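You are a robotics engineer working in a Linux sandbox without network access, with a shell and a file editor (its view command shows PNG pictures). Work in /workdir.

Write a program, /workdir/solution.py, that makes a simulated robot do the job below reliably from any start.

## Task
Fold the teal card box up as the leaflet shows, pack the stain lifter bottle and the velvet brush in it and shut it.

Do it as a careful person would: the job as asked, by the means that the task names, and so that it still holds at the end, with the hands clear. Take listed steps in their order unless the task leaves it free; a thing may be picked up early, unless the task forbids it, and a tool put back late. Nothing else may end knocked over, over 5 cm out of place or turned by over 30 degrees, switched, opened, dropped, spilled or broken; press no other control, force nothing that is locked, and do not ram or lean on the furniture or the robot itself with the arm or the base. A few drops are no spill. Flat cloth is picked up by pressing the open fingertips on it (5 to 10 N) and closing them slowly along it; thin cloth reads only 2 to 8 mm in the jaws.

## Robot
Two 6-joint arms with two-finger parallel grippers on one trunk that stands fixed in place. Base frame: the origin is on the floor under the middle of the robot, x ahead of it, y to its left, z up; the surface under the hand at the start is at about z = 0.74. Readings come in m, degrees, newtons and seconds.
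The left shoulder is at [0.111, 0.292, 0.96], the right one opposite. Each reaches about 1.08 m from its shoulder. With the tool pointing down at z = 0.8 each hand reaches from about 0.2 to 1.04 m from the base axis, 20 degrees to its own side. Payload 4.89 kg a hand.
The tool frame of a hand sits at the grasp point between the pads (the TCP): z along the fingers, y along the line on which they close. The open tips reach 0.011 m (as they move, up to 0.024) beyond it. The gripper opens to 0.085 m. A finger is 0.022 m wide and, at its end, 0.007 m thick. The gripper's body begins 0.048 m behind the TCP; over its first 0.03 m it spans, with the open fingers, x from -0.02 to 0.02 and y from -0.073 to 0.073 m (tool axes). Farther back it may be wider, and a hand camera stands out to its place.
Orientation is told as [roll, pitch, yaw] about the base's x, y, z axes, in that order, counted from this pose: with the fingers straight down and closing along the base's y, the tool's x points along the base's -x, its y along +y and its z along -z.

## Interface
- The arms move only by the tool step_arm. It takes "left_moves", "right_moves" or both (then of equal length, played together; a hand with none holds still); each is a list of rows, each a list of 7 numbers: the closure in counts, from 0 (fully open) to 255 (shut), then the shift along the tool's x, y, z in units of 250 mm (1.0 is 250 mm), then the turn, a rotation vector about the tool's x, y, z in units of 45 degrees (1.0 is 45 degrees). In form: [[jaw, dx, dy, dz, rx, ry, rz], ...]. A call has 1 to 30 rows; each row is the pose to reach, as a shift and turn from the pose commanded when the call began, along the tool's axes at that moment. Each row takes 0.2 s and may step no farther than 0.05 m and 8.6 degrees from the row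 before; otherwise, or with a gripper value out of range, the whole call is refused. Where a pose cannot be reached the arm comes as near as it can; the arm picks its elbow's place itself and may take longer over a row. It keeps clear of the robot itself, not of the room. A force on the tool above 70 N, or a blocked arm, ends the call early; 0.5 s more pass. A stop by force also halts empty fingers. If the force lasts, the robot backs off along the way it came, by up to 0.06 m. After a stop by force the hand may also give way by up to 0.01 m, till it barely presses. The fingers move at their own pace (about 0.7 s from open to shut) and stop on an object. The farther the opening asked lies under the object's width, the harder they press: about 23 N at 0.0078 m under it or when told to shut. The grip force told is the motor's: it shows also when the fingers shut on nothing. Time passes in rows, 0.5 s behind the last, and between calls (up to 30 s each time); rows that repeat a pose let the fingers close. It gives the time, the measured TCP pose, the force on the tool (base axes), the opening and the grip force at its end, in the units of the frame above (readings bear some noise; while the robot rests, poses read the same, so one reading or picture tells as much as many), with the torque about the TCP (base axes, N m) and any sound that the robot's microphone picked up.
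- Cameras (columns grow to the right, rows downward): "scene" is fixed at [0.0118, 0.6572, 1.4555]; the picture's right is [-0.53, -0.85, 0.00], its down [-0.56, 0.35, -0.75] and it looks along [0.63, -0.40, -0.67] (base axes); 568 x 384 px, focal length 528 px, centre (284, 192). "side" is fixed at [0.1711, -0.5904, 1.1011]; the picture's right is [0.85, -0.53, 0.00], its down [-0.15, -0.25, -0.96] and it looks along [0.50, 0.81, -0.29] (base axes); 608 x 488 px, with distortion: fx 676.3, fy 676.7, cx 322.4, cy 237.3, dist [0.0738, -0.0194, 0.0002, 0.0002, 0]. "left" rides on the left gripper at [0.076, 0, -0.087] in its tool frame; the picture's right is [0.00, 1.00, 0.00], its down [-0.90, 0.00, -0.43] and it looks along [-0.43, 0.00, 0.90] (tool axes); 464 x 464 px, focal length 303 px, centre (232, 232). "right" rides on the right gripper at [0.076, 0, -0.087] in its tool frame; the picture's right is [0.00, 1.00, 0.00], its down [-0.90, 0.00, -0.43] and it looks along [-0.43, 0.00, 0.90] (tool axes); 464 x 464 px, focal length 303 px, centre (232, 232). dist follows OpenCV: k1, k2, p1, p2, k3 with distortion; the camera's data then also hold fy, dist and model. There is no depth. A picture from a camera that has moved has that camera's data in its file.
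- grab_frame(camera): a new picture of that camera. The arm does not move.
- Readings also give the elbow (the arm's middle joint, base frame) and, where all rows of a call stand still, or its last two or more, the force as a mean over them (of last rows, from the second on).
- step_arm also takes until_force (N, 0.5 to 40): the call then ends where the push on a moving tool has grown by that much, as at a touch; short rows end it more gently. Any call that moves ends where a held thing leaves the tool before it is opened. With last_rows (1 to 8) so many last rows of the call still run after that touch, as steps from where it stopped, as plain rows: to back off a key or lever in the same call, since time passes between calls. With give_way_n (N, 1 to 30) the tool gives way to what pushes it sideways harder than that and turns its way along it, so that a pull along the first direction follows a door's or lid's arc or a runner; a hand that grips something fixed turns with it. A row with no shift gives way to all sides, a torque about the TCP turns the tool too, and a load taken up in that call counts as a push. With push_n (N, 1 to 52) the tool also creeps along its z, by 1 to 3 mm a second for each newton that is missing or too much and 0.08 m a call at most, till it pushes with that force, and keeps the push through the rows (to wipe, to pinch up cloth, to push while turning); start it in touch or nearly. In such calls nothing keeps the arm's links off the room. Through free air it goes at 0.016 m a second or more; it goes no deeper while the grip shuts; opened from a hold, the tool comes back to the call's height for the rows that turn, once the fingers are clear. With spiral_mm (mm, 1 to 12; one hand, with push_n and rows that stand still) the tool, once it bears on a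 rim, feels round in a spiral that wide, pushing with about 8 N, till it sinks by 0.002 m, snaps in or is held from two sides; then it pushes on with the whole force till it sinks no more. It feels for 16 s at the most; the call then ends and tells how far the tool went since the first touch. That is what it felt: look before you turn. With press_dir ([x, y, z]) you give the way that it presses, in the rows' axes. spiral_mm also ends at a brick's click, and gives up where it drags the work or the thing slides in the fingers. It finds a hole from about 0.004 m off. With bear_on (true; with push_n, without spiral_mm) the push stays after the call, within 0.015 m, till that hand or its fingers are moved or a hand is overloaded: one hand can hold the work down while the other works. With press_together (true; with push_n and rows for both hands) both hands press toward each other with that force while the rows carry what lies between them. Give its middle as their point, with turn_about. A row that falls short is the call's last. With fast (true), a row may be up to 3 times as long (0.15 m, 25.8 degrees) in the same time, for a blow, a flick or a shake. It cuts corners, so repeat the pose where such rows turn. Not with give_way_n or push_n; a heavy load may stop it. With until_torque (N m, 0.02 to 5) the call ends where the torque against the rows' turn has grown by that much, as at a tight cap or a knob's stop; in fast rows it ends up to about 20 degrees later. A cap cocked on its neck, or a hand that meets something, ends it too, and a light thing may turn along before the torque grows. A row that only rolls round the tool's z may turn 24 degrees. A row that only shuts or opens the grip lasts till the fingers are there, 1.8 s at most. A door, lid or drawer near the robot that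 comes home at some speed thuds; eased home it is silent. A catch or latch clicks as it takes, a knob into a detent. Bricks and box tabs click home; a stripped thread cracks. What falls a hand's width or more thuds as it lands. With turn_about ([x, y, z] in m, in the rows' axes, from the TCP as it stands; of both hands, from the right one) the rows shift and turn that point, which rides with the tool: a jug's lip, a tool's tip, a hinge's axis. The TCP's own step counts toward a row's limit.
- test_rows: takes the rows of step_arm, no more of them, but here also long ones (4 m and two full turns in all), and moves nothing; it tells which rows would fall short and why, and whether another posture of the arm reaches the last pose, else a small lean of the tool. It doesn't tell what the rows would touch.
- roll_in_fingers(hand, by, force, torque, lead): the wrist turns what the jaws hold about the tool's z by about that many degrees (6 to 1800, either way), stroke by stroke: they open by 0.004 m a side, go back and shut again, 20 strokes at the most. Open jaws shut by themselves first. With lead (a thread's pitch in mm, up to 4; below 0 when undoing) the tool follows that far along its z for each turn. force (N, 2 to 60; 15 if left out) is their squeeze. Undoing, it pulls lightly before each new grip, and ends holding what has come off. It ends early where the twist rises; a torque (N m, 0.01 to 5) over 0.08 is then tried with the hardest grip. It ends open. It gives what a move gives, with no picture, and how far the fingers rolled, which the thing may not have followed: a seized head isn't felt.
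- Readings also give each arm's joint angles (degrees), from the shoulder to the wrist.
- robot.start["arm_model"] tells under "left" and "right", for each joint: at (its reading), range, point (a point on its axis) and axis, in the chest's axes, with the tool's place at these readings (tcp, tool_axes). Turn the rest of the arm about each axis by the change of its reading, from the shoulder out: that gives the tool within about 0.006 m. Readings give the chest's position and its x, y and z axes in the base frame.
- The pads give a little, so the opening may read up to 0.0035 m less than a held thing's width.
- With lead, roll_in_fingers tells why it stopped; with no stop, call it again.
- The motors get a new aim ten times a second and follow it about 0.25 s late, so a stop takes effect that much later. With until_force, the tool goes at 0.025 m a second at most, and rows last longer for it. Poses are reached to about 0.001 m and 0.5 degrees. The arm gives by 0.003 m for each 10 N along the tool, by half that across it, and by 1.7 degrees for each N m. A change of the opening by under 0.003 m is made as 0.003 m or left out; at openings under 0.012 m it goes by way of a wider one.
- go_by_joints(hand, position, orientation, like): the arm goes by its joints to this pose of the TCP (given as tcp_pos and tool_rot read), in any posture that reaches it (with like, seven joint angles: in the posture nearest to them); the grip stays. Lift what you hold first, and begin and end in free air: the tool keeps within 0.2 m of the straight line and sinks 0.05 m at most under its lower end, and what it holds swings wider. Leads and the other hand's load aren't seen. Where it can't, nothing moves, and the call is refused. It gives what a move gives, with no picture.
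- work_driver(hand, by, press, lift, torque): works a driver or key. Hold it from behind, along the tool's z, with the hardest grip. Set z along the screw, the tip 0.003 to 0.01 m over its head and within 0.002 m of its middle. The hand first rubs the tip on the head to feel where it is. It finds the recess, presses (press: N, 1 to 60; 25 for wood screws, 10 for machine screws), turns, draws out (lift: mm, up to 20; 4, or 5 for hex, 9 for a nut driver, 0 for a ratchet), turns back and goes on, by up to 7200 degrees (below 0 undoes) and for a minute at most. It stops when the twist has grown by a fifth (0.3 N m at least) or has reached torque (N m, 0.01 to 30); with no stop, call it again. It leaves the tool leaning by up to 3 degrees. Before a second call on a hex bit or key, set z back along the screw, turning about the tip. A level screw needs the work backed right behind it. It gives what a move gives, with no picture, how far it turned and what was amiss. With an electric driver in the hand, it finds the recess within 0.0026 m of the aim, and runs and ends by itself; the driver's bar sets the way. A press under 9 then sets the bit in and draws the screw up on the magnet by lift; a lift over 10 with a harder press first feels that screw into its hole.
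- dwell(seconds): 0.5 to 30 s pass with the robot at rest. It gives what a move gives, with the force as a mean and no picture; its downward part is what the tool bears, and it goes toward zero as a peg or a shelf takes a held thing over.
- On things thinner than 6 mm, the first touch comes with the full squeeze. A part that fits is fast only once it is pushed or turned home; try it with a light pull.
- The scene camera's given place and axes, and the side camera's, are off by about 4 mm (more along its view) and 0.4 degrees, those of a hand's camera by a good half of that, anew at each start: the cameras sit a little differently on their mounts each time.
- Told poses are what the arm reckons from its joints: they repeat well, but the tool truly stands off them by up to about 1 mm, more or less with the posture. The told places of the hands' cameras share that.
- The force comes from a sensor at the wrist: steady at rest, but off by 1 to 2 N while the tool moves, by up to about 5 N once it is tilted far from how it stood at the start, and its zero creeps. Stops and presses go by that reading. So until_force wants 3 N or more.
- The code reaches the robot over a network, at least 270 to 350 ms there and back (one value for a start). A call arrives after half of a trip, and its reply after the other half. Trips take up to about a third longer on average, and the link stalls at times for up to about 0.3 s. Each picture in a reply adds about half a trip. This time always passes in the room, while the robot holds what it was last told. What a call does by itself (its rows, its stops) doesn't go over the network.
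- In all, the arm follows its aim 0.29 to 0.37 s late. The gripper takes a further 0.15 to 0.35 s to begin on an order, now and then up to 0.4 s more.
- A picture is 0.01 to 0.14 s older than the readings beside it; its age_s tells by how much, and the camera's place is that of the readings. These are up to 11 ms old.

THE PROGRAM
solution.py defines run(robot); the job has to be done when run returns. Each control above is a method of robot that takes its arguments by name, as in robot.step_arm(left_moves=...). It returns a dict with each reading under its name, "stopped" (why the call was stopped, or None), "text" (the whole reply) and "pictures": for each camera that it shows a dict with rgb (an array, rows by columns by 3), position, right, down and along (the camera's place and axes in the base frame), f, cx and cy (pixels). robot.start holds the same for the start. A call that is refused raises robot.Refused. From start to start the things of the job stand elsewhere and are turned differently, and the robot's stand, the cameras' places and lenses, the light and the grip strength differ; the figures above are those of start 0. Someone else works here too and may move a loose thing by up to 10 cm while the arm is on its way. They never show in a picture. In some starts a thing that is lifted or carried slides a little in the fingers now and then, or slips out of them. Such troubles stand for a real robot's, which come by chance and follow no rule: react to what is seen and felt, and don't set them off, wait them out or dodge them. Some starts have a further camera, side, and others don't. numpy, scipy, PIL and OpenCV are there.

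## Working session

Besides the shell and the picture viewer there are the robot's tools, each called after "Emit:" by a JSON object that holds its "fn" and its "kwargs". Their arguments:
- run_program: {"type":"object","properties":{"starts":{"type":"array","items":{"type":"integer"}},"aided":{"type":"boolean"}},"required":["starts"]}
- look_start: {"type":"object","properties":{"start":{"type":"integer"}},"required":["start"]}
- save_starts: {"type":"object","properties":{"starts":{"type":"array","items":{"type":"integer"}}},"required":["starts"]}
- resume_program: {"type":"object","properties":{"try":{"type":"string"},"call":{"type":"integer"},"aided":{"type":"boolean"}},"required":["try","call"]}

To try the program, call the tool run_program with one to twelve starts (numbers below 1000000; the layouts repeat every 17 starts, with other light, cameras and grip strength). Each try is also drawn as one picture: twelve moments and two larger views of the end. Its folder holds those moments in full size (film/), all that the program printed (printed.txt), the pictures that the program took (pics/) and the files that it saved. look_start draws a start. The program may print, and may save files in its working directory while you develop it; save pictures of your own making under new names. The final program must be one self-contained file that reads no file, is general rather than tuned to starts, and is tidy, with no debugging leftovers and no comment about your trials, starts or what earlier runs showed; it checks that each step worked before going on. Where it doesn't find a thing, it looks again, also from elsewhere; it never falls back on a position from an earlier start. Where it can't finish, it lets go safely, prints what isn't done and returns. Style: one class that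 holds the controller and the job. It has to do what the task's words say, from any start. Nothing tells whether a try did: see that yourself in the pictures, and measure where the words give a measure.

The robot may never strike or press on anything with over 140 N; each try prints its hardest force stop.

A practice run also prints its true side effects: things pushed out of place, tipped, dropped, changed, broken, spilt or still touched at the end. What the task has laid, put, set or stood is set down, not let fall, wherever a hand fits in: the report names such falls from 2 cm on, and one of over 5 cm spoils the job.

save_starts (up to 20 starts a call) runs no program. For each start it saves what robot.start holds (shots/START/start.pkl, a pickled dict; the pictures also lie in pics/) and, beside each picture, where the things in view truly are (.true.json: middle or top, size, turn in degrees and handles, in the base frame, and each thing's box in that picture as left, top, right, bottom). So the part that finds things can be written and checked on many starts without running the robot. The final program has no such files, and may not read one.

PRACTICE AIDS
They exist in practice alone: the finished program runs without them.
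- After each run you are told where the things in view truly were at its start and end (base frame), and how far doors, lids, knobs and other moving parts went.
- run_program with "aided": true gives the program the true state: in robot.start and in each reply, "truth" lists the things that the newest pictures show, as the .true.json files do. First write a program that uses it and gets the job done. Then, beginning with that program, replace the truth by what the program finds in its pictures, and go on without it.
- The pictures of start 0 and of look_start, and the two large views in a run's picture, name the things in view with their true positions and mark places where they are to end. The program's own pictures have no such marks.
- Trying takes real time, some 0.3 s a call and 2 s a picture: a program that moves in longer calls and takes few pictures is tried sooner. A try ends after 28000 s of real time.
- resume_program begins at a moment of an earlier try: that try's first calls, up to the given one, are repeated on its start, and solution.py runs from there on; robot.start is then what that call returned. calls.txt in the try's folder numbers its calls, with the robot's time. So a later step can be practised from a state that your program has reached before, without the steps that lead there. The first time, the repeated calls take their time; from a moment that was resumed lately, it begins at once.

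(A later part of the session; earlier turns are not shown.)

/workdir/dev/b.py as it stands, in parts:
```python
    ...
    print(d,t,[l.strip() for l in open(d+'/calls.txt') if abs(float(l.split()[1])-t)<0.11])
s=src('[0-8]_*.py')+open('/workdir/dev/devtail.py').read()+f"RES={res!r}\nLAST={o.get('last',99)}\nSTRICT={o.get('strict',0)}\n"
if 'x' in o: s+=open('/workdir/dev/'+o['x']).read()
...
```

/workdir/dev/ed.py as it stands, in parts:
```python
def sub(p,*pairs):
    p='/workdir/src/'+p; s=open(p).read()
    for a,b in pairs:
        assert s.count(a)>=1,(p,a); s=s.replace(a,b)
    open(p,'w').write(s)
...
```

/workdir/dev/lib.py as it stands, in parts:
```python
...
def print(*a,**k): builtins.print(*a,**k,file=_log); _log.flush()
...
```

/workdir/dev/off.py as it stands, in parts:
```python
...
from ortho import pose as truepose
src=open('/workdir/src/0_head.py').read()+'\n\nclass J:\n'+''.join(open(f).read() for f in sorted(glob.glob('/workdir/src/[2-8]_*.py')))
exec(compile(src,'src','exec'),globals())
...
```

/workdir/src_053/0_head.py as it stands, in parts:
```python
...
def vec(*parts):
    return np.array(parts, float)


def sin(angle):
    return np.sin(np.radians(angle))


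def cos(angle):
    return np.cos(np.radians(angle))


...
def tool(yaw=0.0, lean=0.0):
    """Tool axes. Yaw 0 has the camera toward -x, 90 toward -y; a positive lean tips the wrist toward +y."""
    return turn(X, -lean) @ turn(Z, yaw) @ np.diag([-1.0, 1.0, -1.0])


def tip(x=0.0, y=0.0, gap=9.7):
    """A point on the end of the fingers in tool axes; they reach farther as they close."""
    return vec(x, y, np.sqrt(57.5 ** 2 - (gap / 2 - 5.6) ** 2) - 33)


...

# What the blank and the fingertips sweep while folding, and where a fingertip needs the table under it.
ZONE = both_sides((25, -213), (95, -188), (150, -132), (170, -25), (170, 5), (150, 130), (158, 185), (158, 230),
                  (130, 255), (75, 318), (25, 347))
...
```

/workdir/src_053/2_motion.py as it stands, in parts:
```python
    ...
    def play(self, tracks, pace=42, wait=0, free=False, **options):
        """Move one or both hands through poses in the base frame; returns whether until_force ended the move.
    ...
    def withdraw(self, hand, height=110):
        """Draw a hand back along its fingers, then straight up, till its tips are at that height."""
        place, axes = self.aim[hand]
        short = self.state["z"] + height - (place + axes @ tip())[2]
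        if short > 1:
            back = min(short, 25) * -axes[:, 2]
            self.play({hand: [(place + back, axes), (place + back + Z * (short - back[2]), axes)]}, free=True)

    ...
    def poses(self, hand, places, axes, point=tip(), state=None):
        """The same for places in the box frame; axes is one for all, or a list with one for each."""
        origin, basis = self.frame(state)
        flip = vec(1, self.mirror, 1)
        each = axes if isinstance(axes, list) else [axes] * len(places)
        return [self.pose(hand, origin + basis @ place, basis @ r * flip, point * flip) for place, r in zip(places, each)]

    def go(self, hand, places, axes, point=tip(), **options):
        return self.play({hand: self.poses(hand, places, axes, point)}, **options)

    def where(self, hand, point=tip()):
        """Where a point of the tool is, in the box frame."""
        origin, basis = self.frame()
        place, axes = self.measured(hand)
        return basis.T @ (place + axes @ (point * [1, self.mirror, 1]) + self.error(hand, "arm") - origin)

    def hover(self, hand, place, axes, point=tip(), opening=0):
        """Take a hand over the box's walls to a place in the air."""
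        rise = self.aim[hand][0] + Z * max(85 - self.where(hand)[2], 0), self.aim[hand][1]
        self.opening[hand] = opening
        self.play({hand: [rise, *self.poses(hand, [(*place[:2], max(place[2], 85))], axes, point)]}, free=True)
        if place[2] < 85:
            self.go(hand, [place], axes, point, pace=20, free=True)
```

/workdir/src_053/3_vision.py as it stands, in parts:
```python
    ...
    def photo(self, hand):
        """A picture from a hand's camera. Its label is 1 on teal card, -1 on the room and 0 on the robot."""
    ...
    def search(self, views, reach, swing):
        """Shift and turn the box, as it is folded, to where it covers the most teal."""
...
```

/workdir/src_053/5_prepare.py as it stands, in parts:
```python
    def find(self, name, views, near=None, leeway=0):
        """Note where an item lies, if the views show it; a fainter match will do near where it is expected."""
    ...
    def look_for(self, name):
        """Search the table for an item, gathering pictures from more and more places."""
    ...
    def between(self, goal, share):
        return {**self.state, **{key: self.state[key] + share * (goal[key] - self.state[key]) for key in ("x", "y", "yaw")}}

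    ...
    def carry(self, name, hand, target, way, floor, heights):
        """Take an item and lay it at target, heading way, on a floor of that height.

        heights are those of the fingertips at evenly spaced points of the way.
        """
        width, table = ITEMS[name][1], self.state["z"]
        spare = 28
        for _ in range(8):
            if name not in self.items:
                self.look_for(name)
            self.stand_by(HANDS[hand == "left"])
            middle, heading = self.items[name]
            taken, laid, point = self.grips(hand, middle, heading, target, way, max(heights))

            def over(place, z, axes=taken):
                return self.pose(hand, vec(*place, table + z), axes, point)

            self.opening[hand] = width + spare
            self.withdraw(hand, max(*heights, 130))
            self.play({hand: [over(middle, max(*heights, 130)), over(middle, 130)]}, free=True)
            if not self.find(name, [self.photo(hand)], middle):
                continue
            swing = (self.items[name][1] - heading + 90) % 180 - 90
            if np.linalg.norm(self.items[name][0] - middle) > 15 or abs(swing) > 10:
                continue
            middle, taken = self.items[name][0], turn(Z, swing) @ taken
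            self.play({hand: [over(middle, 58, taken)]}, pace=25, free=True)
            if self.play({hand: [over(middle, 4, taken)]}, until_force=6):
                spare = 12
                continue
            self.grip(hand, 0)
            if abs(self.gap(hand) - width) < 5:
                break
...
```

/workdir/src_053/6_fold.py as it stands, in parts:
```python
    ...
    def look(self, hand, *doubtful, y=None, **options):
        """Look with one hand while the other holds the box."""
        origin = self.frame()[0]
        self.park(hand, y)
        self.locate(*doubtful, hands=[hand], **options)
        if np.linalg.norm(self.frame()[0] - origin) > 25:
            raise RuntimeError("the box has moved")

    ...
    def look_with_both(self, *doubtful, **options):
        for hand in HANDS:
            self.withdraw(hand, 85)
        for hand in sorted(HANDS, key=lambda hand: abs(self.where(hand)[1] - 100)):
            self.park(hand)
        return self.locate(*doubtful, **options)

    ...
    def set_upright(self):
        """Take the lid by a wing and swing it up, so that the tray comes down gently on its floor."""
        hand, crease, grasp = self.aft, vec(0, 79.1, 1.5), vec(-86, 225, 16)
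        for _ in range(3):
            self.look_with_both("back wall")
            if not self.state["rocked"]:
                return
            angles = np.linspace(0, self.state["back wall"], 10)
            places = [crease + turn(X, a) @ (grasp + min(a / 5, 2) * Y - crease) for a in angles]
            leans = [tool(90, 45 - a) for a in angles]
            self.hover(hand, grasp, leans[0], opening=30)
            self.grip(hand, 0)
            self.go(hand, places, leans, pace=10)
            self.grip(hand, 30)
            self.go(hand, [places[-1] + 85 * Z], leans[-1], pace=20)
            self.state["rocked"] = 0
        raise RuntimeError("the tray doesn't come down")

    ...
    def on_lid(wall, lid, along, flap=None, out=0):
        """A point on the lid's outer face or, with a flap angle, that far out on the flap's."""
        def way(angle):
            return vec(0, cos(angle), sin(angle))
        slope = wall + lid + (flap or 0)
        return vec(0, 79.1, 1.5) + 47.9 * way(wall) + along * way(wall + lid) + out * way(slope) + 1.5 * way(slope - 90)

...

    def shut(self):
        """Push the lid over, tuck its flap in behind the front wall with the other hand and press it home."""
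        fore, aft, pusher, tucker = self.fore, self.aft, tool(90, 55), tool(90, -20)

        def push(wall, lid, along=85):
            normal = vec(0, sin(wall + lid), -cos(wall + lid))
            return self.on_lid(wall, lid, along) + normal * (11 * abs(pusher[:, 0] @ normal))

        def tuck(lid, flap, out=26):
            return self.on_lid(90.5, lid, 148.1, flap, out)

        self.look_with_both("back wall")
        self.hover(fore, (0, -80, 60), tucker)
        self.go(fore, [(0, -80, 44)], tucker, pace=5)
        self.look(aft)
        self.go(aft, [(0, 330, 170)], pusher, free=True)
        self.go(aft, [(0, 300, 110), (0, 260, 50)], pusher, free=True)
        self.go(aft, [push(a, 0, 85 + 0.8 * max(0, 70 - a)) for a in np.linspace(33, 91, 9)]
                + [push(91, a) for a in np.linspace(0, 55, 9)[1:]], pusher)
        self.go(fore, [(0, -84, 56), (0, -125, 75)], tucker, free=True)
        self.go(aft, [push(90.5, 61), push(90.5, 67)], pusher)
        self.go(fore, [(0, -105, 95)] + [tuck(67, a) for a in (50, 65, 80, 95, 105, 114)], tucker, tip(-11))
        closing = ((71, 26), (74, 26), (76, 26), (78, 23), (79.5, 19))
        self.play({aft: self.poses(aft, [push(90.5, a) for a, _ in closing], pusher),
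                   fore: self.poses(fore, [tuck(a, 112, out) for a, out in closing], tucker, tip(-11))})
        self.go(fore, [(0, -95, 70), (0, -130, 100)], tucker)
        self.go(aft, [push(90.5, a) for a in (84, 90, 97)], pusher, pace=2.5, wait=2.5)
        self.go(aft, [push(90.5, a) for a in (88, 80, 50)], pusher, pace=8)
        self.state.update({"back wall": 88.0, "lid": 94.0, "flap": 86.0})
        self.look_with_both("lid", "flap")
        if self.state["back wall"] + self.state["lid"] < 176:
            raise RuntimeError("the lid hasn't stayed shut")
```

```bash
cd /workdir && for d in runs/05[23]*; do grep "@" $d/log.txt | tail -n +2 | grep -vE "g(3[6-9]|4[2-5]) " | cut -c1-160 | sed "s|^|${d:9} |"; done; grep -h "^spot" runs/05[23]*/log.txt | awk '{print $2}' | sort | uniq -c; grep "^spot" runs/05[23]*/log.txt | sed 's/runs.//; s/.log.txt:spot//' | python3 -c "
import sys,re
for l in sys.stdin:
    m=re.search(r'\] (\S+) (\S+) \[',l)
    if m and float(m.group(2))<0.9: print(l.strip())"
```

```text
start0    622.0 B [ 78.3 416.3 164.4] f[-0.2  0.2 -0.2]  bottle@[696. 552. 750.] y3.0 t0 thud stopped in row 7 (left hand): the held thing left the tool; the comman
start19    752.3 F [   6.3 -188.    72.7] f[-0.8  0.1  0.4]  bottle@[672. 528. 750.] y17.0 t0  stopped in row 18 (left hand): the held thing left the tool; the comma
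     50 bottle
     53 brush
052_start0 bottle [816.5 332.6] 69.7 0.3 [ 120.5 -219.4] 66.7
052_start0 bottle [669.1 138.8] 63.5 0.0 [ -26.9 -413.2] 60.5
052_start0 brush [ 537.3 -131.1] 93.1 0.62 [-2.7  1.9] -5.9
052_start0 brush [ 538.2 -131.9] 97.4 0.8 [-1.8  1.1] -1.6
052_start1 brush [472.2  93.4] 2.7 0.54 [  2.2 -95.6] -87.3
052_start1 brush [469.1 188.3] 90.4 0.74 [-0.9 -0.7] 0.4
052_start5 brush [583.  -55.1] 61.4 0.87 [ 0.  -0.1] 0.4
052_start7 bottle [718.9 720.5] 85.2 0.8 [0.9 1.5] -0.8
052_start8 brush [697.5 -51. ] 7.8 0.63 [-2.5  1. ] 3.8
052_start8 brush [696.7 -51.3] 4.7 0.8 [-3.3  0.7] 0.7
053_start19 bottle [906.   92.6] 162.9 0.36 [ 234.  -435.4] -34.1
053_start19 bottle [713.4 299.4] 126.4 0.0 [  41.4 -228.6] -70.6
053_start19 brush [807.4  10. ] 44.6 0.74 [-1.6 -0. ] -0.4
053_start24 bottle [719.5 719.1] 85.5 0.83 [1.5 0.1] -0.5
053_start27 brush [570.   -4.7] 150.7 0.7 [1.  0.3] 1.7
053_start27 brush [569.8  -4.6] 149.7 0.87 [0.8 0.4] 0.7
053_start29 bottle [750.  714.5] 28.3 0.76 [-0.  -1.5] 0.3
053_start29 brush [731.4 -18.8] 16.8 0.73 [-0.6 -0.8] -1.2
053_start29 brush [729.5 -19.2] 18.2 0.87 [-2.5 -1.2] 0.2
053_start33 brush [808.5   7.7] 43.8 0.71 [-1.5 -1.3] -1.2
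053_start33 brush [808.8   8.1] 44.4 0.89 [-1.2 -0.9] -0.6
```

```bash
cd /workdir && cat > /tmp/e.py <<'EOF'
import sys; sys.path.insert(0,'/workdir/dev')
from ed import *
between('6_fold.py','    def shut(',None,'''    def shut(self):
        """Push the lid over, tuck its flap in behind the front wall with the other hand and press it home."""
        fore, aft, pusher, tucker = self.fore, self.aft, tool(90, 55), tool(90, -20)

        def push(wall, lid, along=85):
            normal = vec(0, sin(wall + lid), -cos(wall + lid))
            return self.on_lid(wall, lid, along) + normal * (11 * abs(pusher[:, 0] @ normal))

        def tuck(lid, flap, out=26):
            return self.on_lid(90.5, lid, 148.1, flap, out)

        self.look_with_both("back wall")
        if self.state["back wall"] + self.state["lid"] < 100:
            self.hover(fore, (0, -80, 60), tucker)
            self.go(fore, [(0, -80, 44)], tucker, pace=5)
            self.look(aft)
        self.go(aft, [(0, 330, 170)], pusher, free=True)
        self.go(aft, [(0, 300, 110), (0, 260, 50)], pusher, free=True)
        self.go(aft, [push(a, 0, 85 + 0.8 * max(0, 70 - a)) for a in np.linspace(33, 91, 9)]
                + [push(91, a) for a in np.linspace(0, 55, 9)[1:]], pusher)
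        self.state.update({"back wall": 80.0, "lid": 50.0})
        self.withdraw(fore, 56)
        self.go(fore, [(0, -125, max(self.where(fore)[2], 75)), (0, -125, 75)], tucker, free=True)
        self.go(aft, [push(90.5, 61), push(90.5, 67)], pusher)
        self.go(fore, [(0, -105, 95)] + [tuck(67, a) for a in (50, 65, 80, 95, 105, 114)], tucker, tip(-11))
        closing = ((71, 26), (74, 26), (76, 26), (78, 23), (79.5, 19))
        self.play({aft: self.poses(aft, [push(90.5, a) for a, _ in closing], pusher),
                   fore: self.poses(fore, [tuck(a, 112, out) for a, out in closing], tucker, tip(-11))})
        self.go(fore, [(0, -95, 70), (0, -130, 100)], tucker)
        caught = self.go(aft, [push(90.5, a) for a in (84, 90, 95.5)], pusher, pace=2.5, wait=2.5, until_force=30)
        self.go(aft, [push(90.5, a) for a in (70, 50)], pusher, pace=8)
        self.look_with_both("lid", "flap", options=LID)
        if caught or self.state["back wall"] + self.state["lid"] < 171:
            raise RuntimeError("the lid hasn't stayed shut")
''')
sub('0_head.py',('''
# What the blank and''','''# The same for the lid once it has been pushed over: shut, and sprung back.
LID = [dict(zip(("back wall", "lid", "flap"), angles)) for angles in ((88, 93, 87), (88, 78, 85), (70, 55, 70), (50, 50, 70))]

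# What the blank and'''))
sub('6_fold.py',('''        self.state.update({"back wall": 80.0, "lid": 50.0})
''','''        self.state.update(LID[0])
'''),('''        self.look_with_both("back wall")
        if self.state["back wall"] + self.state["lid"] < 100:
''','''        pushed = self.state["lid"] > 25
        self.look_with_both("back wall", options=LID if pushed else ({},))
        if not pushed:
'''))
sub('5_prepare.py',('''            if name not in self.items:
                self.look_for(name)
            self.stand_by''','''            lost = name not in self.items
            if lost:
                self.look_for(name)
            self.stand_by'''),
('''            if not self.find(name, [self.photo(hand)], middle):
                continue
''','''            if not self.find(name, [self.photo(hand)], middle):
                if not lost:
                    continue
                self.items[name] = middle, heading
'''))
EOF
python3 /tmp/e.py; dev/b.py
```

```text
(no output)
```

Emit:
{"fn": "run_program", "kwargs": {"starts": [1020,2041,3062,4083,5104,6133,7146,8172], "aided": true}}

```text
start 1020: the program ran to its end; ended at 1682 s after 703 calls; force stops 0; side effects: none; picture: runs/054_start1020/film.png
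truly, at the start (base frame, m): teal card box middle [0.65, 0.086, 0.741], turned 17.0 degrees; stain lifter bottle middle [0.695, 0.559, 0.75], turned 1.0 degrees; teal card box inside top [0.65, 0.088, 0.743], turned 17.0 degrees; velvet brush middle [0.54, -0.133, 0.751], turned -81.0 degrees; teal card box lid flap middle [0.564, 0.368, 0.741], turned to 0.0 degrees (shut 90.0, open 0.0); teal card box right lid wing middle [0.691, 0.312, 0.741], turned to 0.0 degrees (shut 90.0, open 0.0); teal card box lid middle [0.591, 0.278, 0.741], turned to 0.0 degrees (shut 90.0, open 0.0); teal card box left front ear middle [0.571, -0.048, 0.741], turned to -0.0 degrees (shut 90.0, open 0.0); scrap tray middle [0.535, 0.715, 0.755], turned -90.0 degrees; teal card box left lid wing middle [0.49, 0.25, 0.741], turned to 0.0 degrees (shut 90.0, open 0.0); teal card box inner wall middle [0.696, -0.065, 0.741], turned to 0.0 degrees (shut 90.0, open 0.0); teal card box wall top middle [0.689, -0.039, 0.741], turned to -0.0 degrees (shut 90.0, open 0.0); teal card box right back ear middle [0.731, 0.218, 0.741], turned to 0.0 degrees (shut 90.0, open 0.0); teal card box front wall middle [0.681, -0.013, 0.741], turned to -0.0 degrees (shut 90.0, open 0.0); teal card box left side middle [0.54, 0.052, 0.741], turned to 0.0 degrees (shut 90.0, open 0.0); teal card box back wall middle [0.62, 0.185, 0.741], turned to -0.0 degrees (shut 90.0, open 0.0)
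truly, at the end (base frame, m): teal card box middle [0.611, 0.201, 0.742], turned -4.0 degrees; stain lifter bottle middle [0.699, 0.58, 0.75], turned 0.0 degrees; teal card box inside top [0.611, 0.202, 0.743], turned -4.0 degrees; velvet brush middle [0.54, -0.133, 0.751], turned -81.0 degrees; teal card box inner wall middle [0.606, 0.114, 0.793], turned to 67.6 degrees (shut 90.0, open 0.0); teal card box wall top middle [0.604, 0.092, 0.782], turned to 43.4 degrees (shut 90.0, open 0.0); teal card box right front ear middle [0.671, 0.121, 0.769], turned to 90.2 degrees (shut 90.0, open 0.0); teal card box left front ear middle [0.542, 0.129, 0.768], turned to 89.7 degrees (shut 90.0, open 0.0); teal card box front wall middle [0.605, 0.106, 0.76], turned to 50.6 degrees (shut 90.0, open 0.0); teal card box left side middle [0.518, 0.207, 0.766], turned to 85.4 degrees (shut 90.0, open 0.0); teal card box right side middle [0.705, 0.195, 0.766], turned to 83.8 degrees (shut 90.0, open 0.0); teal card box lid flap middle [0.63, 0.495, 0.742], turned to 0.0 degrees (shut 90.0, open 0.0); teal card box lid middle [0.624, 0.402, 0.741], turned to 0.1 degrees (shut 90.0, open 0.0); teal card box right lid wing middle [0.729, 0.398, 0.742], turned to 0.2 degrees (shut 90.0, open 0.0); teal card box right back ear middle [0.716, 0.297, 0.765], turned to -8.9 degrees (shut 90.0, open 0.0); teal card box left back ear middle [0.518, 0.309, 0.765], turned to -13.4 degrees (shut 90.0, open 0.0)
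truly, parts that move: teal card box lid flap turns from 90 (shut) to 0 (open) degrees: 0 at the start, -0.1 to 0.2 on the way, 0 at the end; teal card box right lid wing turns from 90 (shut) to 0 (open) degrees: 0 at the start, 0 to 0.3 on the way, 0.2 at the end; teal card box lid turns from 90 (shut) to 0 (open) degrees: 0 at the start, -0.8 to 0.1 on the way, 0.1 at the end; teal card box left front ear turns from 90 (shut) to 0 (open) degrees: -0 at the start, -33.2 to 159.4 on the way, 89.7 at the end; teal card box left lid wing turns from 90 (shut) to 0 (open) degrees: 0 at the start, 0 to 0.3 on the way, 0.3 at the end; teal card box inner wall turns from 90 (shut) to 0 (open) degrees: 0 at the start, 0 to 113.6 on the way, 67.6 at the end; teal card box wall top turns from 90 (shut) to 0 (open) degrees: -0 at the start, -0.2 to 75.4 on the way, 43.4 at the end; teal card box right back ear turns from 90 (shut) to 0 (open) degrees: 0 at the start, -25.1 to 0.3 on the way, -8.9 at the end
Trying to roll the inner wall over till it clicks: the tabs haven't clicked home
Trying to roll the inner wall over till it clicks: the tabs haven't clicked home
Trying to roll the inner wall over till it clicks: the tabs haven't clicked home
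Trying to roll the inner wall over till it clicks: the tabs haven't clicked home
Not done: roll the inner wall over till it clicks; turn in the back ears; raise the back wall; fold the lid's wings and flap; set the tray back on its floor; pack the bottle; pack the brush; shut the lid

start 2041: the program ran to its end; ended at 775 s after 323 calls; force stops 0; side effects: none; picture: runs/054_start2041/film.png
truly, at the start (base frame, m): teal card box middle [0.718, 0.077, 0.741], turned 15.0 degrees; stain lifter bottle middle [0.716, 0.642, 0.75], turned -169.0 degrees; teal card box inside top [0.718, 0.078, 0.743], turned 15.0 degrees; velvet brush middle [0.512, 0.099, 0.751], turned -62.0 degrees; teal card box left front ear middle [0.634, -0.055, 0.741], turned to -0.0 degrees (shut 90.0, open 0.0); teal card box left side middle [0.607, 0.047, 0.741], turned to 0.0 degrees (shut 90.0, open 0.0); teal card box left back ear middle [0.58, 0.146, 0.741], turned to 0.0 degrees (shut 90.0, open 0.0); teal card box front wall middle [0.745, -0.023, 0.741], turned to -0.0 degrees (shut 90.0, open 0.0); teal card box wall top middle [0.752, -0.049, 0.741], turned to -0.0 degrees (shut 90.0, open 0.0); teal card box inner wall middle [0.759, -0.075, 0.741], turned to 0.0 degrees (shut 90.0, open 0.0); scrap tray middle [0.535, 0.715, 0.755], turned -90.0 degrees; teal card box back wall middle [0.692, 0.176, 0.741], turned to -0.0 degrees (shut 90.0, open 0.0); teal card box lid flap middle [0.642, 0.361, 0.741], turned to 0.0 degrees (shut 90.0, open 0.0); teal card box left lid wing middle [0.564, 0.247, 0.741], turned to 0.0 degrees (shut 90.0, open 0.0); screw button middle [0.655, 0.857, 0.935], turned -90.0 degrees; teal card box right front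 ear middle [0.857, 0.005, 0.741], turned to -0.0 degrees (shut 90.0, open 0.0)
truly, at the end (base frame, m): teal card box middle [0.682, 0.038, 0.741], turned -1.0 degrees; stain lifter bottle middle [0.714, 0.041, 0.753], turned -91.0 degrees; teal card box inside top [0.682, 0.039, 0.743], turned -1.0 degrees; velvet brush middle [0.647, 0.041, 0.754], turned 89.0 degrees; teal card box lid middle [0.682, 0.044, 0.786], turned to 94.2 degrees (shut 90.0, open 0.0); teal card box wall top middle [0.682, -0.038, 0.79], turned to 90.1 degrees (shut 90.0, open 0.0); teal card box back wall middle [0.683, 0.118, 0.766], turned to 88.2 degrees (shut 90.0, open 0.0); teal card box inner wall middle [0.682, -0.034, 0.766], turned to 89.1 degrees (shut 90.0, open 0.0); teal card box lid flap middle [0.682, -0.03, 0.764], turned to 85.6 degrees (shut 90.0, open 0.0); teal card box left lid wing middle [0.595, 0.043, 0.768], turned to 89.7 degrees (shut 90.0, open 0.0); teal card box right lid wing middle [0.768, 0.041, 0.768], turned to 93.6 degrees (shut 90.0, open 0.0); teal card box front wall middle [0.682, -0.042, 0.766], turned to 89.4 degrees (shut 90.0, open 0.0); teal card box left side middle [0.591, 0.039, 0.766], turned to 89.6 degrees (shut 90.0, open 0.0); teal card box right side middle [0.774, 0.037, 0.766], turned to 89.6 degrees (shut 90.0, open 0.0); teal card box left back ear middle [0.618, 0.114, 0.766], turned to 89.5 degrees (shut 90.0, open 0.0); teal card box right back ear middle [0.748, 0.113, 0.766], turned to 89.5 degrees (shut 90.0, open 0.0)
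truly, parts that move: teal card box left front ear turns from 90 (shut) to 0 (open) degrees: -0 at the start, -27.9 to 160.5 on the way, 89.6 at the end; teal card box left side turns from 90 (shut) to 0 (open) degrees: 0 at the start, 0 to 146.7 on the way, 89.6 at the end; teal card box left back ear turns from 90 (shut) to 0 (open) degrees: 0 at the start, -27.9 to 160.8 on the way, 89.5 at the end; teal card box front wall turns from 90 (shut) to 0 (open) degrees: -0 at the start, -0.1 to 91 on the way, 89.4 at the end; teal card box wall top turns from 90 (shut) to 0 (open) degrees: -0 at the start, -0.1 to 94 on the way, 90.1 at the end; teal card box inner wall turns from 90 (shut) to 0 (open) degrees: 0 at the start, 0 to 104.5 on the way, 89.1 at the end; teal card box back wall turns from 90 (shut) to 0 (open) degrees: -0 at the start, -0.1 to 91.5 on the way, 88.2 at the end; teal card box lid flap turns from 90 (shut) to 0 (open) degrees: 0 at the start, 0 to 118.2 on the way, 85.6 at the end
The box is folded, packed and shut.

start 3062: the program ran to its end; ended at 836 s after 340 calls; force stops 0; side effects: none; picture: runs/054_start3062/film.png
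truly, at the start (base frame, m): teal card box middle [0.725, 0.383, 0.741], turned 151.0 degrees; stain lifter bottle middle [0.653, 0.707, 0.75], turned -44.0 degrees; teal card box inside top [0.724, 0.382, 0.743], turned 151.0 degrees; velvet brush middle [0.716, 0.024, 0.751], turned 168.0 degrees; teal card box lid flap middle [0.581, 0.126, 0.741], turned to 0.0 degrees (shut 90.0, open 0.0); teal card box lid middle [0.626, 0.208, 0.741], turned to 0.0 degrees (shut 90.0, open 0.0); teal card box right lid wing middle [0.533, 0.257, 0.741], turned to 0.0 degrees (shut 90.0, open 0.0); teal card box left lid wing middle [0.717, 0.154, 0.741], turned to 0.0 degrees (shut 90.0, open 0.0); teal card box back wall middle [0.674, 0.293, 0.741], turned to -0.0 degrees (shut 90.0, open 0.0); teal card box right side middle [0.624, 0.44, 0.741], turned to 0.0 degrees (shut 90.0, open 0.0); teal card box right back ear middle [0.574, 0.35, 0.741], turned to 0.0 degrees (shut 90.0, open 0.0); teal card box left back ear middle [0.775, 0.237, 0.741], turned to 0.0 degrees (shut 90.0, open 0.0); teal card box right front ear middle [0.675, 0.531, 0.741], turned to -0.0 degrees (shut 90.0, open 0.0); teal card box left side middle [0.826, 0.327, 0.741], turned to 0.0 degrees (shut 90.0, open 0.0); scrap tray middle [0.585, 0.865, 0.755], turned -90.0 degrees
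truly, at the end (base frame, m): teal card box middle [0.669, 0.307, 0.741], turned 178.0 degrees; stain lifter bottle middle [0.702, 0.303, 0.753], turned 88.0 degrees; teal card box inside top [0.669, 0.306, 0.743], turned 178.0 degrees; velvet brush middle [0.634, 0.306, 0.754], turned -92.0 degrees; teal card box lid middle [0.669, 0.301, 0.786], turned to 94.7 degrees (shut 90.0, open 0.0); teal card box wall top middle [0.672, 0.383, 0.79], turned to 90.4 degrees (shut 90.0, open 0.0); teal card box back wall middle [0.666, 0.227, 0.766], turned to 87.9 degrees (shut 90.0, open 0.0); teal card box inner wall middle [0.672, 0.379, 0.766], turned to 88.7 degrees (shut 90.0, open 0.0); teal card box lid flap middle [0.671, 0.375, 0.763], turned to 85.1 degrees (shut 90.0, open 0.0); teal card box left lid wing middle [0.755, 0.3, 0.768], turned to 93.6 degrees (shut 90.0, open 0.0); teal card box right lid wing middle [0.582, 0.306, 0.768], turned to 90.2 degrees (shut 90.0, open 0.0); teal card box front wall middle [0.672, 0.387, 0.766], turned to 89.4 degrees (shut 90.0, open 0.0); teal card box left side middle [0.761, 0.304, 0.766], turned to 89.6 degrees (shut 90.0, open 0.0); teal card box right side middle [0.577, 0.311, 0.766], turned to 89.6 degrees (shut 90.0, open 0.0); teal card box left back ear middle [0.731, 0.229, 0.766], turned to 89.4 degrees (shut 90.0, open 0.0); teal card box right back ear middle [0.602, 0.234, 0.766], turned to 89.4 degrees (shut 90.0, open 0.0)
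truly, parts that move: teal card box lid flap turns from 90 (shut) to 0 (open) degrees: 0 at the start, -0.1 to 120.7 on the way, 85.1 at the end; teal card box lid turns from 90 (shut) to 0 (open) degrees: 0 at the start, -1.1 to 94.7 on the way, 94.7 at the end; teal card box right lid wing turns from 90 (shut) to 0 (open) degrees: 0 at the start, 0 to 162.1 on the way, 90.2 at the end; teal card box left lid wing turns from 90 (shut) to 0 (open) degrees: 0 at the start, 0 to 161.1 on the way, 93.6 at the end; teal card box back wall turns from 90 (shut) to 0 (open) degrees: -0 at the start, -0.9 to 91.4 on the way, 87.9 at the end; teal card box right side turns from 90 (shut) to 0 (open) degrees: 0 at the start, 0 to 149.8 on the way, 89.6 at the end; teal card box right back ear turns from 90 (shut) to 0 (open) degrees: 0 at the start, -40.6 to 159.9 on the way, 89.4 at the end; teal card box left back ear turns from 90 (shut) to 0 (open) degrees: 0 at the start, -27.3 to 160.9 on the way, 89.4 at the end
The box is folded, packed and shut.

start 4083: the program ran to its end; ended at 766 s after 321 calls; force stops 0; side effects: none; picture: runs/054_start4083/film.png
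truly, at the start (base frame, m): teal card box middle [0.679, 0.272, 0.741], turned -158.0 degrees; stain lifter bottle middle [0.78, 0.526, 0.75], turned -53.0 degrees; teal card box inside top [0.679, 0.27, 0.743], turned -158.0 degrees; velvet brush middle [0.554, -0.04, 0.751], turned -93.0 degrees; teal card box inner wall middle [0.62, 0.418, 0.741], turned to 0.0 degrees (shut 90.0, open 0.0); teal card box wall top middle [0.63, 0.393, 0.741], turned to -0.0 degrees (shut 90.0, open 0.0); teal card box right front ear middle [0.532, 0.326, 0.741], turned to -0.0 degrees (shut 90.0, open 0.0); teal card box front wall middle [0.64, 0.368, 0.741], turned to -0.0 degrees (shut 90.0, open 0.0); teal card box right lid wing middle [0.657, 0.043, 0.741], turned to 0.0 degrees (shut 90.0, open 0.0); teal card box left front ear middle [0.747, 0.412, 0.741], turned to -0.0 degrees (shut 90.0, open 0.0); scrap tray middle [0.535, 0.765, 0.755], turned -90.0 degrees; teal card box right back ear middle [0.61, 0.133, 0.741], turned to 0.0 degrees (shut 90.0, open 0.0); teal card box right side middle [0.571, 0.229, 0.741], turned to 0.0 degrees (shut 90.0, open 0.0); teal card box lid flap middle [0.788, -0.002, 0.741], turned to 0.0 degrees (shut 90.0, open 0.0); teal card box lid middle [0.753, 0.085, 0.741], turned to 0.0 degrees (shut 90.0, open 0.0); teal card box left side middle [0.786, 0.315, 0.741], turned to 0.0 degrees (shut 90.0, open 0.0)
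truly, at the end (base frame, m): teal card box middle [0.655, 0.311, 0.741], turned -166.0 degrees; stain lifter bottle middle [0.687, 0.318, 0.753], turned -76.0 degrees; teal card box inside top [0.655, 0.309, 0.743], turned -166.0 degrees; velvet brush middle [0.624, 0.297, 0.754], turned 104.0 degrees; teal card box lid middle [0.656, 0.304, 0.786], turned to 94.7 degrees (shut 90.0, open 0.0); teal card box wall top middle [0.636, 0.385, 0.79], turned to 89.9 degrees (shut 90.0, open 0.0); teal card box inner wall middle [0.637, 0.381, 0.766], turned to 89.3 degrees (shut 90.0, open 0.0); teal card box back wall middle [0.674, 0.233, 0.766], turned to 87.8 degrees (shut 90.0, open 0.0); teal card box lid flap middle [0.638, 0.377, 0.763], turned to 85.0 degrees (shut 90.0, open 0.0); teal card box left lid wing middle [0.74, 0.328, 0.768], turned to 91.7 degrees (shut 90.0, open 0.0); teal card box front wall middle [0.635, 0.388, 0.766], turned to 89.4 degrees (shut 90.0, open 0.0); teal card box right lid wing middle [0.571, 0.285, 0.768], turned to 89.8 degrees (shut 90.0, open 0.0); teal card box left side middle [0.743, 0.334, 0.766], turned to 89.6 degrees (shut 90.0, open 0.0); teal card box right side middle [0.566, 0.288, 0.766], turned to 89.6 degrees (shut 90.0, open 0.0); teal card box left back ear middle [0.736, 0.253, 0.766], turned to 89.4 degrees (shut 90.0, open 0.0); teal card box right back ear middle [0.611, 0.221, 0.766], turned to 89.4 degrees (shut 90.0, open 0.0)
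truly, parts that move: teal card box inner wall turns from 90 (shut) to 0 (open) degrees: 0 at the start, 0 to 105.8 on the way, 89.3 at the end; teal card box wall top turns from 90 (shut) to 0 (open) degrees: -0 at the start, -0.1 to 91 on the way, 89.9 at the end; teal card box right front ear turns from 90 (shut) to 0 (open) degrees: -0 at the start, -40.2 to 158.1 on the way, 89.6 at the end; teal card box front wall turns from 90 (shut) to 0 (open) degrees: -0 at the start, -0.1 to 90.7 on the way, 89.4 at the end; teal card box right lid wing turns from 90 (shut) to 0 (open) degrees: 0 at the start, 0 to 162.3 on the way, 89.8 at the end; teal card box left front ear turns from 90 (shut) to 0 (open) degrees: -0 at the start, -22.8 to 159.4 on the way, 89.6 at the end; teal card box right back ear turns from 90 (shut) to 0 (open) degrees: 0 at the start, -40.2 to 159.1 on the way, 89.4 at the end; teal card box right side turns from 90 (shut) to 0 (open) degrees: 0 at the start, 0 to 149.7 on the way, 89.6 at the end
The box is folded, packed and shut.

start 5104: the program ran to its end; ended at 732 s after 309 calls; force stops 0; side effects: none; picture: runs/054_start5104/film.png
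truly, at the start (base frame, m): teal card box middle [0.632, 0.276, 0.741], turned -175.0 degrees; stain lifter bottle middle [0.557, 0.537, 0.75], turned 8.0 degrees; teal card box inside top [0.632, 0.274, 0.743], turned -175.0 degrees; velvet brush middle [0.729, -0.105, 0.751], turned 94.0 degrees; teal card box inner wall middle [0.617, 0.433, 0.741], turned to 0.0 degrees (shut 90.0, open 0.0); teal card box wall top middle [0.62, 0.406, 0.741], turned to -0.0 degrees (shut 90.0, open 0.0); teal card box front wall middle [0.622, 0.379, 0.741], turned to -0.0 degrees (shut 90.0, open 0.0); teal card box right lid wing middle [0.546, 0.063, 0.741], turned to 0.0 degrees (shut 90.0, open 0.0); teal card box right front ear middle [0.507, 0.369, 0.741], turned to -0.0 degrees (shut 90.0, open 0.0); teal card box left front ear middle [0.737, 0.391, 0.741], turned to -0.0 degrees (shut 90.0, open 0.0); teal card box lid flap middle [0.66, -0.018, 0.741], turned to 0.0 degrees (shut 90.0, open 0.0); teal card box lid middle [0.651, 0.075, 0.741], turned to 0.0 degrees (shut 90.0, open 0.0); teal card box right back ear middle [0.527, 0.163, 0.741], turned to 0.0 degrees (shut 90.0, open 0.0); teal card box back wall middle [0.642, 0.173, 0.741], turned to -0.0 degrees (shut 90.0, open 0.0); scrap tray middle [0.535, 0.715, 0.755], turned -90.0 degrees; teal card box right side middle [0.517, 0.265, 0.741], turned to 0.0 degrees (shut 90.0, open 0.0)
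truly, at the end (base frame, m): teal card box middle [0.625, 0.278, 0.741], turned -178.0 degrees; stain lifter bottle middle [0.658, 0.276, 0.753], turned -88.0 degrees; teal card box inside top [0.625, 0.276, 0.743], turned -178.0 degrees; velvet brush middle [0.591, 0.274, 0.754], turned -87.0 degrees; teal card box lid middle [0.626, 0.272, 0.786], turned to 93.1 degrees (shut 90.0, open 0.0); teal card box wall top middle [0.623, 0.354, 0.79], turned to 90.5 degrees (shut 90.0, open 0.0); teal card box inner wall middle [0.623, 0.35, 0.766], turned to 88.6 degrees (shut 90.0, open 0.0); teal card box back wall middle [0.628, 0.198, 0.766], turned to 89.5 degrees (shut 90.0, open 0.0); teal card box lid flap middle [0.623, 0.346, 0.763], turned to 87.0 degrees (shut 90.0, open 0.0); teal card box left lid wing middle [0.711, 0.277, 0.768], turned to 93.5 degrees (shut 90.0, open 0.0); teal card box front wall middle [0.623, 0.357, 0.766], turned to 89.4 degrees (shut 90.0, open 0.0); teal card box right lid wing middle [0.539, 0.271, 0.768], turned to 90.2 degrees (shut 90.0, open 0.0); teal card box left side middle [0.717, 0.281, 0.766], turned to 89.5 degrees (shut 90.0, open 0.0); teal card box right side middle [0.534, 0.274, 0.766], turned to 89.5 degrees (shut 90.0, open 0.0); teal card box left back ear middle [0.693, 0.204, 0.766], turned to 89.5 degrees (shut 90.0, open 0.0); teal card box right back ear middle [0.563, 0.199, 0.766], turned to 89.6 degrees (shut 90.0, open 0.0)
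truly, parts that move: teal card box inner wall turns from 90 (shut) to 0 (open) degrees: 0 at the start, 0 to 102.7 on the way, 88.6 at the end; teal card box wall top turns from 90 (shut) to 0 (open) degrees: -0 at the start, -0.1 to 96.7 on the way, 90.5 at the end; teal card box front wall turns from 90 (shut) to 0 (open) degrees: -0 at the start, -0.1 to 90.6 on the way, 89.4 at the end; teal card box right lid wing turns from 90 (shut) to 0 (open) degrees: 0 at the start, 0 to 161.4 on the way, 90.2 at the end; teal card box right front ear turns from 90 (shut) to 0 (open) degrees: -0 at the start, -44.3 to 158.4 on the way, 89.6 at the end; teal card box left front ear turns from 90 (shut) to 0 (open) degrees: -0 at the start, -27.7 to 157.9 on the way, 89.6 at the end; teal card box lid flap turns from 90 (shut) to 0 (open) degrees: 0 at the start, 0 to 122.3 on the way, 87 at the end; teal card box lid turns from 90 (shut) to 0 (open) degrees: 0 at the start, -1 to 93.1 on the way, 93.1 at the end
The box is folded, packed and shut.

start 6133: the program ran to its end; ended at 826 s after 342 calls; force stops 0; side effects: none; picture: runs/054_start6133/film.png
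truly, at the start (base frame, m): teal card box middle [0.598, 0.384, 0.741], turned 144.0 degrees; stain lifter bottle middle [0.796, 0.701, 0.75], turned 66.0 degrees; teal card box inside top [0.597, 0.383, 0.743], turned 144.0 degrees; velvet brush middle [0.593, 0.033, 0.751], turned 146.0 degrees; teal card box left lid wing middle [0.562, 0.157, 0.741], turned to 0.0 degrees (shut 90.0, open 0.0); teal card box lid flap middle [0.424, 0.147, 0.741], turned to 0.0 degrees (shut 90.0, open 0.0); teal card box right side middle [0.505, 0.453, 0.741], turned to 0.0 degrees (shut 90.0, open 0.0); teal card box right back ear middle [0.445, 0.37, 0.741], turned to 0.0 degrees (shut 90.0, open 0.0); teal card box lid middle [0.479, 0.222, 0.741], turned to -0.0 degrees (shut 90.0, open 0.0); teal card box left back ear middle [0.631, 0.233, 0.741], turned to 0.0 degrees (shut 90.0, open 0.0); teal card box right front ear middle [0.567, 0.537, 0.741], turned to -0.0 degrees (shut 90.0, open 0.0); teal card box right lid wing middle [0.393, 0.282, 0.741], turned to 0.0 degrees (shut 90.0, open 0.0); teal card box back wall middle [0.537, 0.301, 0.741], turned to -0.0 degrees (shut 90.0, open 0.0); teal card box left side middle [0.692, 0.316, 0.741], turned to -0.0 degrees (shut 90.0, open 0.0); box leaflet middle [0.9, 0.208, 0.873], turned -87.0 degrees; teal card box front wall middle [0.66, 0.468, 0.741], turned to -0.0 degrees (shut 90.0, open 0.0)
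truly, at the end (base frame, m): teal card box middle [0.619, 0.344, 0.741], turned -179.0 degrees; stain lifter bottle middle [0.652, 0.343, 0.753], turned -89.0 degrees; teal card box inside top [0.619, 0.343, 0.743], turned -179.0 degrees; velvet brush middle [0.584, 0.341, 0.754], turned -89.0 degrees; teal card box lid middle [0.619, 0.337, 0.786], turned to 94.8 degrees (shut 90.0, open 0.0); teal card box wall top middle [0.618, 0.42, 0.79], turned to 90.5 degrees (shut 90.0, open 0.0); teal card box back wall middle [0.621, 0.264, 0.766], turned to 87.7 degrees (shut 90.0, open 0.0); teal card box inner wall middle [0.618, 0.416, 0.766], turned to 88.7 degrees (shut 90.0, open 0.0); teal card box lid flap middle [0.618, 0.412, 0.763], turned to 84.9 degrees (shut 90.0, open 0.0); teal card box left lid wing middle [0.705, 0.341, 0.768], turned to 93.2 degrees (shut 90.0, open 0.0); teal card box right lid wing middle [0.532, 0.338, 0.768], turned to 90.2 degrees (shut 90.0, open 0.0); teal card box front wall middle [0.618, 0.424, 0.766], turned to 89.4 degrees (shut 90.0, open 0.0); teal card box left side middle [0.711, 0.346, 0.766], turned to 89.6 degrees (shut 90.0, open 0.0); teal card box right side middle [0.528, 0.342, 0.766], turned to 89.7 degrees (shut 90.0, open 0.0); teal card box left back ear middle [0.685, 0.27, 0.766], turned to 89.4 degrees (shut 90.0, open 0.0); teal card box right back ear middle [0.556, 0.267, 0.766], turned to 90.1 degrees (shut 90.0, open 0.0)
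truly, parts that move: teal card box left lid wing turns from 90 (shut) to 0 (open) degrees: 0 at the start, 0 to 160.6 on the way, 93.2 at the end; teal card box lid flap turns from 90 (shut) to 0 (open) degrees: 0 at the start, 0 to 123.1 on the way, 84.9 at the end; teal card box right side turns from 90 (shut) to 0 (open) degrees: 0 at the start, 0 to 149 on the way, 89.7 at the end; teal card box right back ear turns from 90 (shut) to 0 (open) degrees: 0 at the start, -37.2 to 161.9 on the way, 90.1 at the end; teal card box lid turns from 90 (shut) to 0 (open) degrees: -0 at the start, -0.6 to 94.8 on the way, 94.8 at the end; teal card box left back ear turns from 90 (shut) to 0 (open) degrees: 0 at the start, -27.9 to 160.1 on the way, 89.4 at the end; teal card box right front ear turns from 90 (shut) to 0 (open) degrees: -0 at the start, -37.3 to 159.3 on the way, 89.6 at the end; teal card box right lid wing turns from 90 (shut) to 0 (open) degrees: 0 at the start, 0 to 159.7 on the way, 90.2 at the end
The box is folded, packed and shut.

start 7146: the program ran to its end; ended at 876 s after 352 calls; force stops 0; side effects: none; picture: runs/054_start7146/film.png
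truly, at the start (base frame, m): teal card box middle [0.657, 0.354, 0.741], turned -166.0 degrees; stain lifter bottle middle [0.705, 0.69, 0.75], turned -150.0 degrees; teal card box inside top [0.658, 0.352, 0.743], turned -166.0 degrees; velvet brush middle [0.555, 0.006, 0.751], turned 106.0 degrees; teal card box right lid wing middle [0.604, 0.13, 0.741], turned to 0.0 degrees (shut 90.0, open 0.0); teal card box right back ear middle [0.57, 0.227, 0.741], turned to 0.0 degrees (shut 90.0, open 0.0); teal card box right front ear middle [0.52, 0.428, 0.741], turned to -0.0 degrees (shut 90.0, open 0.0); teal card box lid middle [0.706, 0.159, 0.741], turned to 0.0 degrees (shut 90.0, open 0.0); teal card box right side middle [0.545, 0.326, 0.741], turned to 0.0 degrees (shut 90.0, open 0.0); teal card box inner wall middle [0.62, 0.507, 0.741], turned to 0.0 degrees (shut 90.0, open 0.0); teal card box lid flap middle [0.728, 0.068, 0.741], turned to 0.0 degrees (shut 90.0, open 0.0); teal card box wall top middle [0.626, 0.481, 0.741], turned to -0.0 degrees (shut 90.0, open 0.0); teal card box back wall middle [0.682, 0.254, 0.741], turned to -0.0 degrees (shut 90.0, open 0.0); teal card box front wall middle [0.633, 0.454, 0.741], turned to -0.0 degrees (shut 90.0, open 0.0)
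truly, at the end (base frame, m): teal card box middle [0.692, 0.276, 0.741], turned -164.0 degrees; stain lifter bottle middle [0.723, 0.285, 0.753], turned 106.0 degrees; teal card box inside top [0.692, 0.275, 0.743], turned -164.0 degrees; velvet brush middle [0.66, 0.265, 0.754], turned 107.0 degrees; teal card box lid middle [0.693, 0.271, 0.786], turned to 93.6 degrees (shut 90.0, open 0.0); teal card box wall top middle [0.67, 0.349, 0.79], turned to 89.7 degrees (shut 90.0, open 0.0); teal card box inner wall middle [0.671, 0.346, 0.766], turned to 89.5 degrees (shut 90.0, open 0.0); teal card box back wall middle [0.714, 0.2, 0.766], turned to 89.0 degrees (shut 90.0, open 0.0); teal card box lid flap middle [0.672, 0.342, 0.763], turned to 86.4 degrees (shut 90.0, open 0.0); teal card box left lid wing middle [0.775, 0.297, 0.768], turned to 92.4 degrees (shut 90.0, open 0.0); teal card box right lid wing middle [0.609, 0.249, 0.768], turned to 89.7 degrees (shut 90.0, open 0.0); teal card box front wall middle [0.669, 0.353, 0.766], turned to 89.4 degrees (shut 90.0, open 0.0); teal card box left side middle [0.78, 0.302, 0.766], turned to 89.5 degrees (shut 90.0, open 0.0); teal card box right side middle [0.604, 0.251, 0.766], turned to 89.5 degrees (shut 90.0, open 0.0); teal card box left back ear middle [0.775, 0.222, 0.766], turned to 89.5 degrees (shut 90.0, open 0.0); teal card box right back ear middle [0.651, 0.185, 0.766], turned to 89.5 degrees (shut 90.0, open 0.0)
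truly, parts that move: teal card box right lid wing turns from 90 (shut) to 0 (open) degrees: 0 at the start, 0 to 160.7 on the way, 89.7 at the end; teal card box right back ear turns from 90 (shut) to 0 (open) degrees: 0 at the start, -42.9 to 160.8 on the way, 89.5 at the end; teal card box right front ear turns from 90 (shut) to 0 (open) degrees: -0 at the start, -43 to 158.2 on the way, 89.6 at the end; teal card box lid turns from 90 (shut) to 0 (open) degrees: 0 at the start, -1.9 to 93.6 on the way, 93.6 at the end; teal card box right side turns from 90 (shut) to 0 (open) degrees: 0 at the start, 0 to 150.4 on the way, 89.5 at the end; teal card box inner wall turns from 90 (shut) to 0 (open) degrees: 0 at the start, -0.6 to 103.6 on the way, 89.5 at the end; teal card box lid flap turns from 90 (shut) to 0 (open) degrees: 0 at the start, -0.1 to 119.9 on the way, 86.4 at the end; teal card box wall top turns from 90 (shut) to 0 (open) degrees: -0 at the start, -0.6 to 96.8 on the way, 89.7 at the end
The box is folded, packed and shut.

start 8172: the program ran to its end; ended at 821 s after 351 calls; force stops 0; side effects: none; picture: runs/054_start8172/film.png
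truly, at the start (base frame, m): teal card box middle [0.626, 0.386, 0.741], turned -174.0 degrees; stain lifter bottle middle [0.75, 0.716, 0.75], turned 28.0 degrees; teal card box inside top [0.626, 0.384, 0.743], turned -174.0 degrees; velvet brush middle [0.732, -0.018, 0.751], turned -162.0 degrees; teal card box right lid wing middle [0.543, 0.172, 0.741], turned to 0.0 degrees (shut 90.0, open 0.0); teal card box right back ear middle [0.522, 0.272, 0.741], turned to 0.0 degrees (shut 90.0, open 0.0); teal card box lid flap middle [0.657, 0.093, 0.741], turned to 0.0 degrees (shut 90.0, open 0.0); teal card box lid middle [0.647, 0.186, 0.741], turned to 0.0 degrees (shut 90.0, open 0.0); teal card box right front ear middle [0.5, 0.478, 0.741], turned to -0.0 degrees (shut 90.0, open 0.0); teal card box back wall middle [0.637, 0.283, 0.741], turned to -0.0 degrees (shut 90.0, open 0.0); teal card box right side middle [0.511, 0.374, 0.741], turned to 0.0 degrees (shut 90.0, open 0.0); teal card box inner wall middle [0.61, 0.543, 0.741], turned to 0.0 degrees (shut 90.0, open 0.0); teal card box wall top middle [0.613, 0.516, 0.741], turned to -0.0 degrees (shut 90.0, open 0.0); teal card box left lid wing middle [0.752, 0.194, 0.741], turned to 0.0 degrees (shut 90.0, open 0.0); teal card box front wall middle [0.615, 0.489, 0.741], turned to -0.0 degrees (shut 90.0, open 0.0); teal card box left back ear middle [0.752, 0.296, 0.741], turned to 0.0 degrees (shut 90.0, open 0.0)
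truly, at the end (base frame, m): teal card box middle [0.672, 0.297, 0.741], turned -179.0 degrees; stain lifter bottle middle [0.703, 0.295, 0.753], turned -89.0 degrees; teal card box inside top [0.672, 0.295, 0.743], turned -179.0 degrees; velvet brush middle [0.637, 0.295, 0.754], turned -89.0 degrees; teal card box lid middle [0.672, 0.291, 0.786], turned to 93.1 degrees (shut 90.0, open 0.0); teal card box wall top middle [0.671, 0.373, 0.79], turned to 90.3 degrees (shut 90.0, open 0.0); teal card box inner wall middle [0.671, 0.369, 0.766], turned to 88.9 degrees (shut 90.0, open 0.0); teal card box back wall middle [0.672, 0.218, 0.766], turned to 89.4 degrees (shut 90.0, open 0.0); teal card box lid flap middle [0.671, 0.365, 0.763], turned to 86.9 degrees (shut 90.0, open 0.0); teal card box left lid wing middle [0.758, 0.295, 0.768], turned to 92.2 degrees (shut 90.0, open 0.0); teal card box right lid wing middle [0.584, 0.293, 0.768], turned to 89.6 degrees (shut 90.0, open 0.0); teal card box front wall middle [0.671, 0.376, 0.766], turned to 89.4 degrees (shut 90.0, open 0.0); teal card box left side middle [0.763, 0.298, 0.766], turned to 89.5 degrees (shut 90.0, open 0.0); teal card box right side middle [0.58, 0.296, 0.766], turned to 89.5 degrees (shut 90.0, open 0.0); teal card box left back ear middle [0.737, 0.222, 0.766], turned to 89.5 degrees (shut 90.0, open 0.0); teal card box right back ear middle [0.608, 0.22, 0.766], turned to 89.7 degrees (shut 90.0, open 0.0)
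truly, parts that move: teal card box right lid wing turns from 90 (shut) to 0 (open) degrees: 0 at the start, 0 to 161.2 on the way, 89.6 at the end; teal card box right back ear turns from 90 (shut) to 0 (open) degrees: 0 at the start, -36.9 to 161.5 on the way, 89.7 at the end; teal card box lid flap turns from 90 (shut) to 0 (open) degrees: 0 at the start, -0.2 to 121.8 on the way, 86.9 at the end; teal card box lid turns from 90 (shut) to 0 (open) degrees: 0 at the start, -2.2 to 93.1 on the way, 93.1 at the end; teal card box right front ear turns from 90 (shut) to 0 (open) degrees: -0 at the start, -36.9 to 157.8 on the way, 89.6 at the end; teal card box back wall turns from 90 (shut) to 0 (open) degrees: -0 at the start, -0.4 to 91.5 on the way, 89.4 at the end; teal card box right side turns from 90 (shut) to 0 (open) degrees: 0 at the start, 0 to 148.9 on the way, 89.5 at the end; teal card box inner wall turns from 90 (shut) to 0 (open) degrees: 0 at the start, 0 to 101.1 on the way, 88.9 at the end
The box is folded, packed and shut.
```

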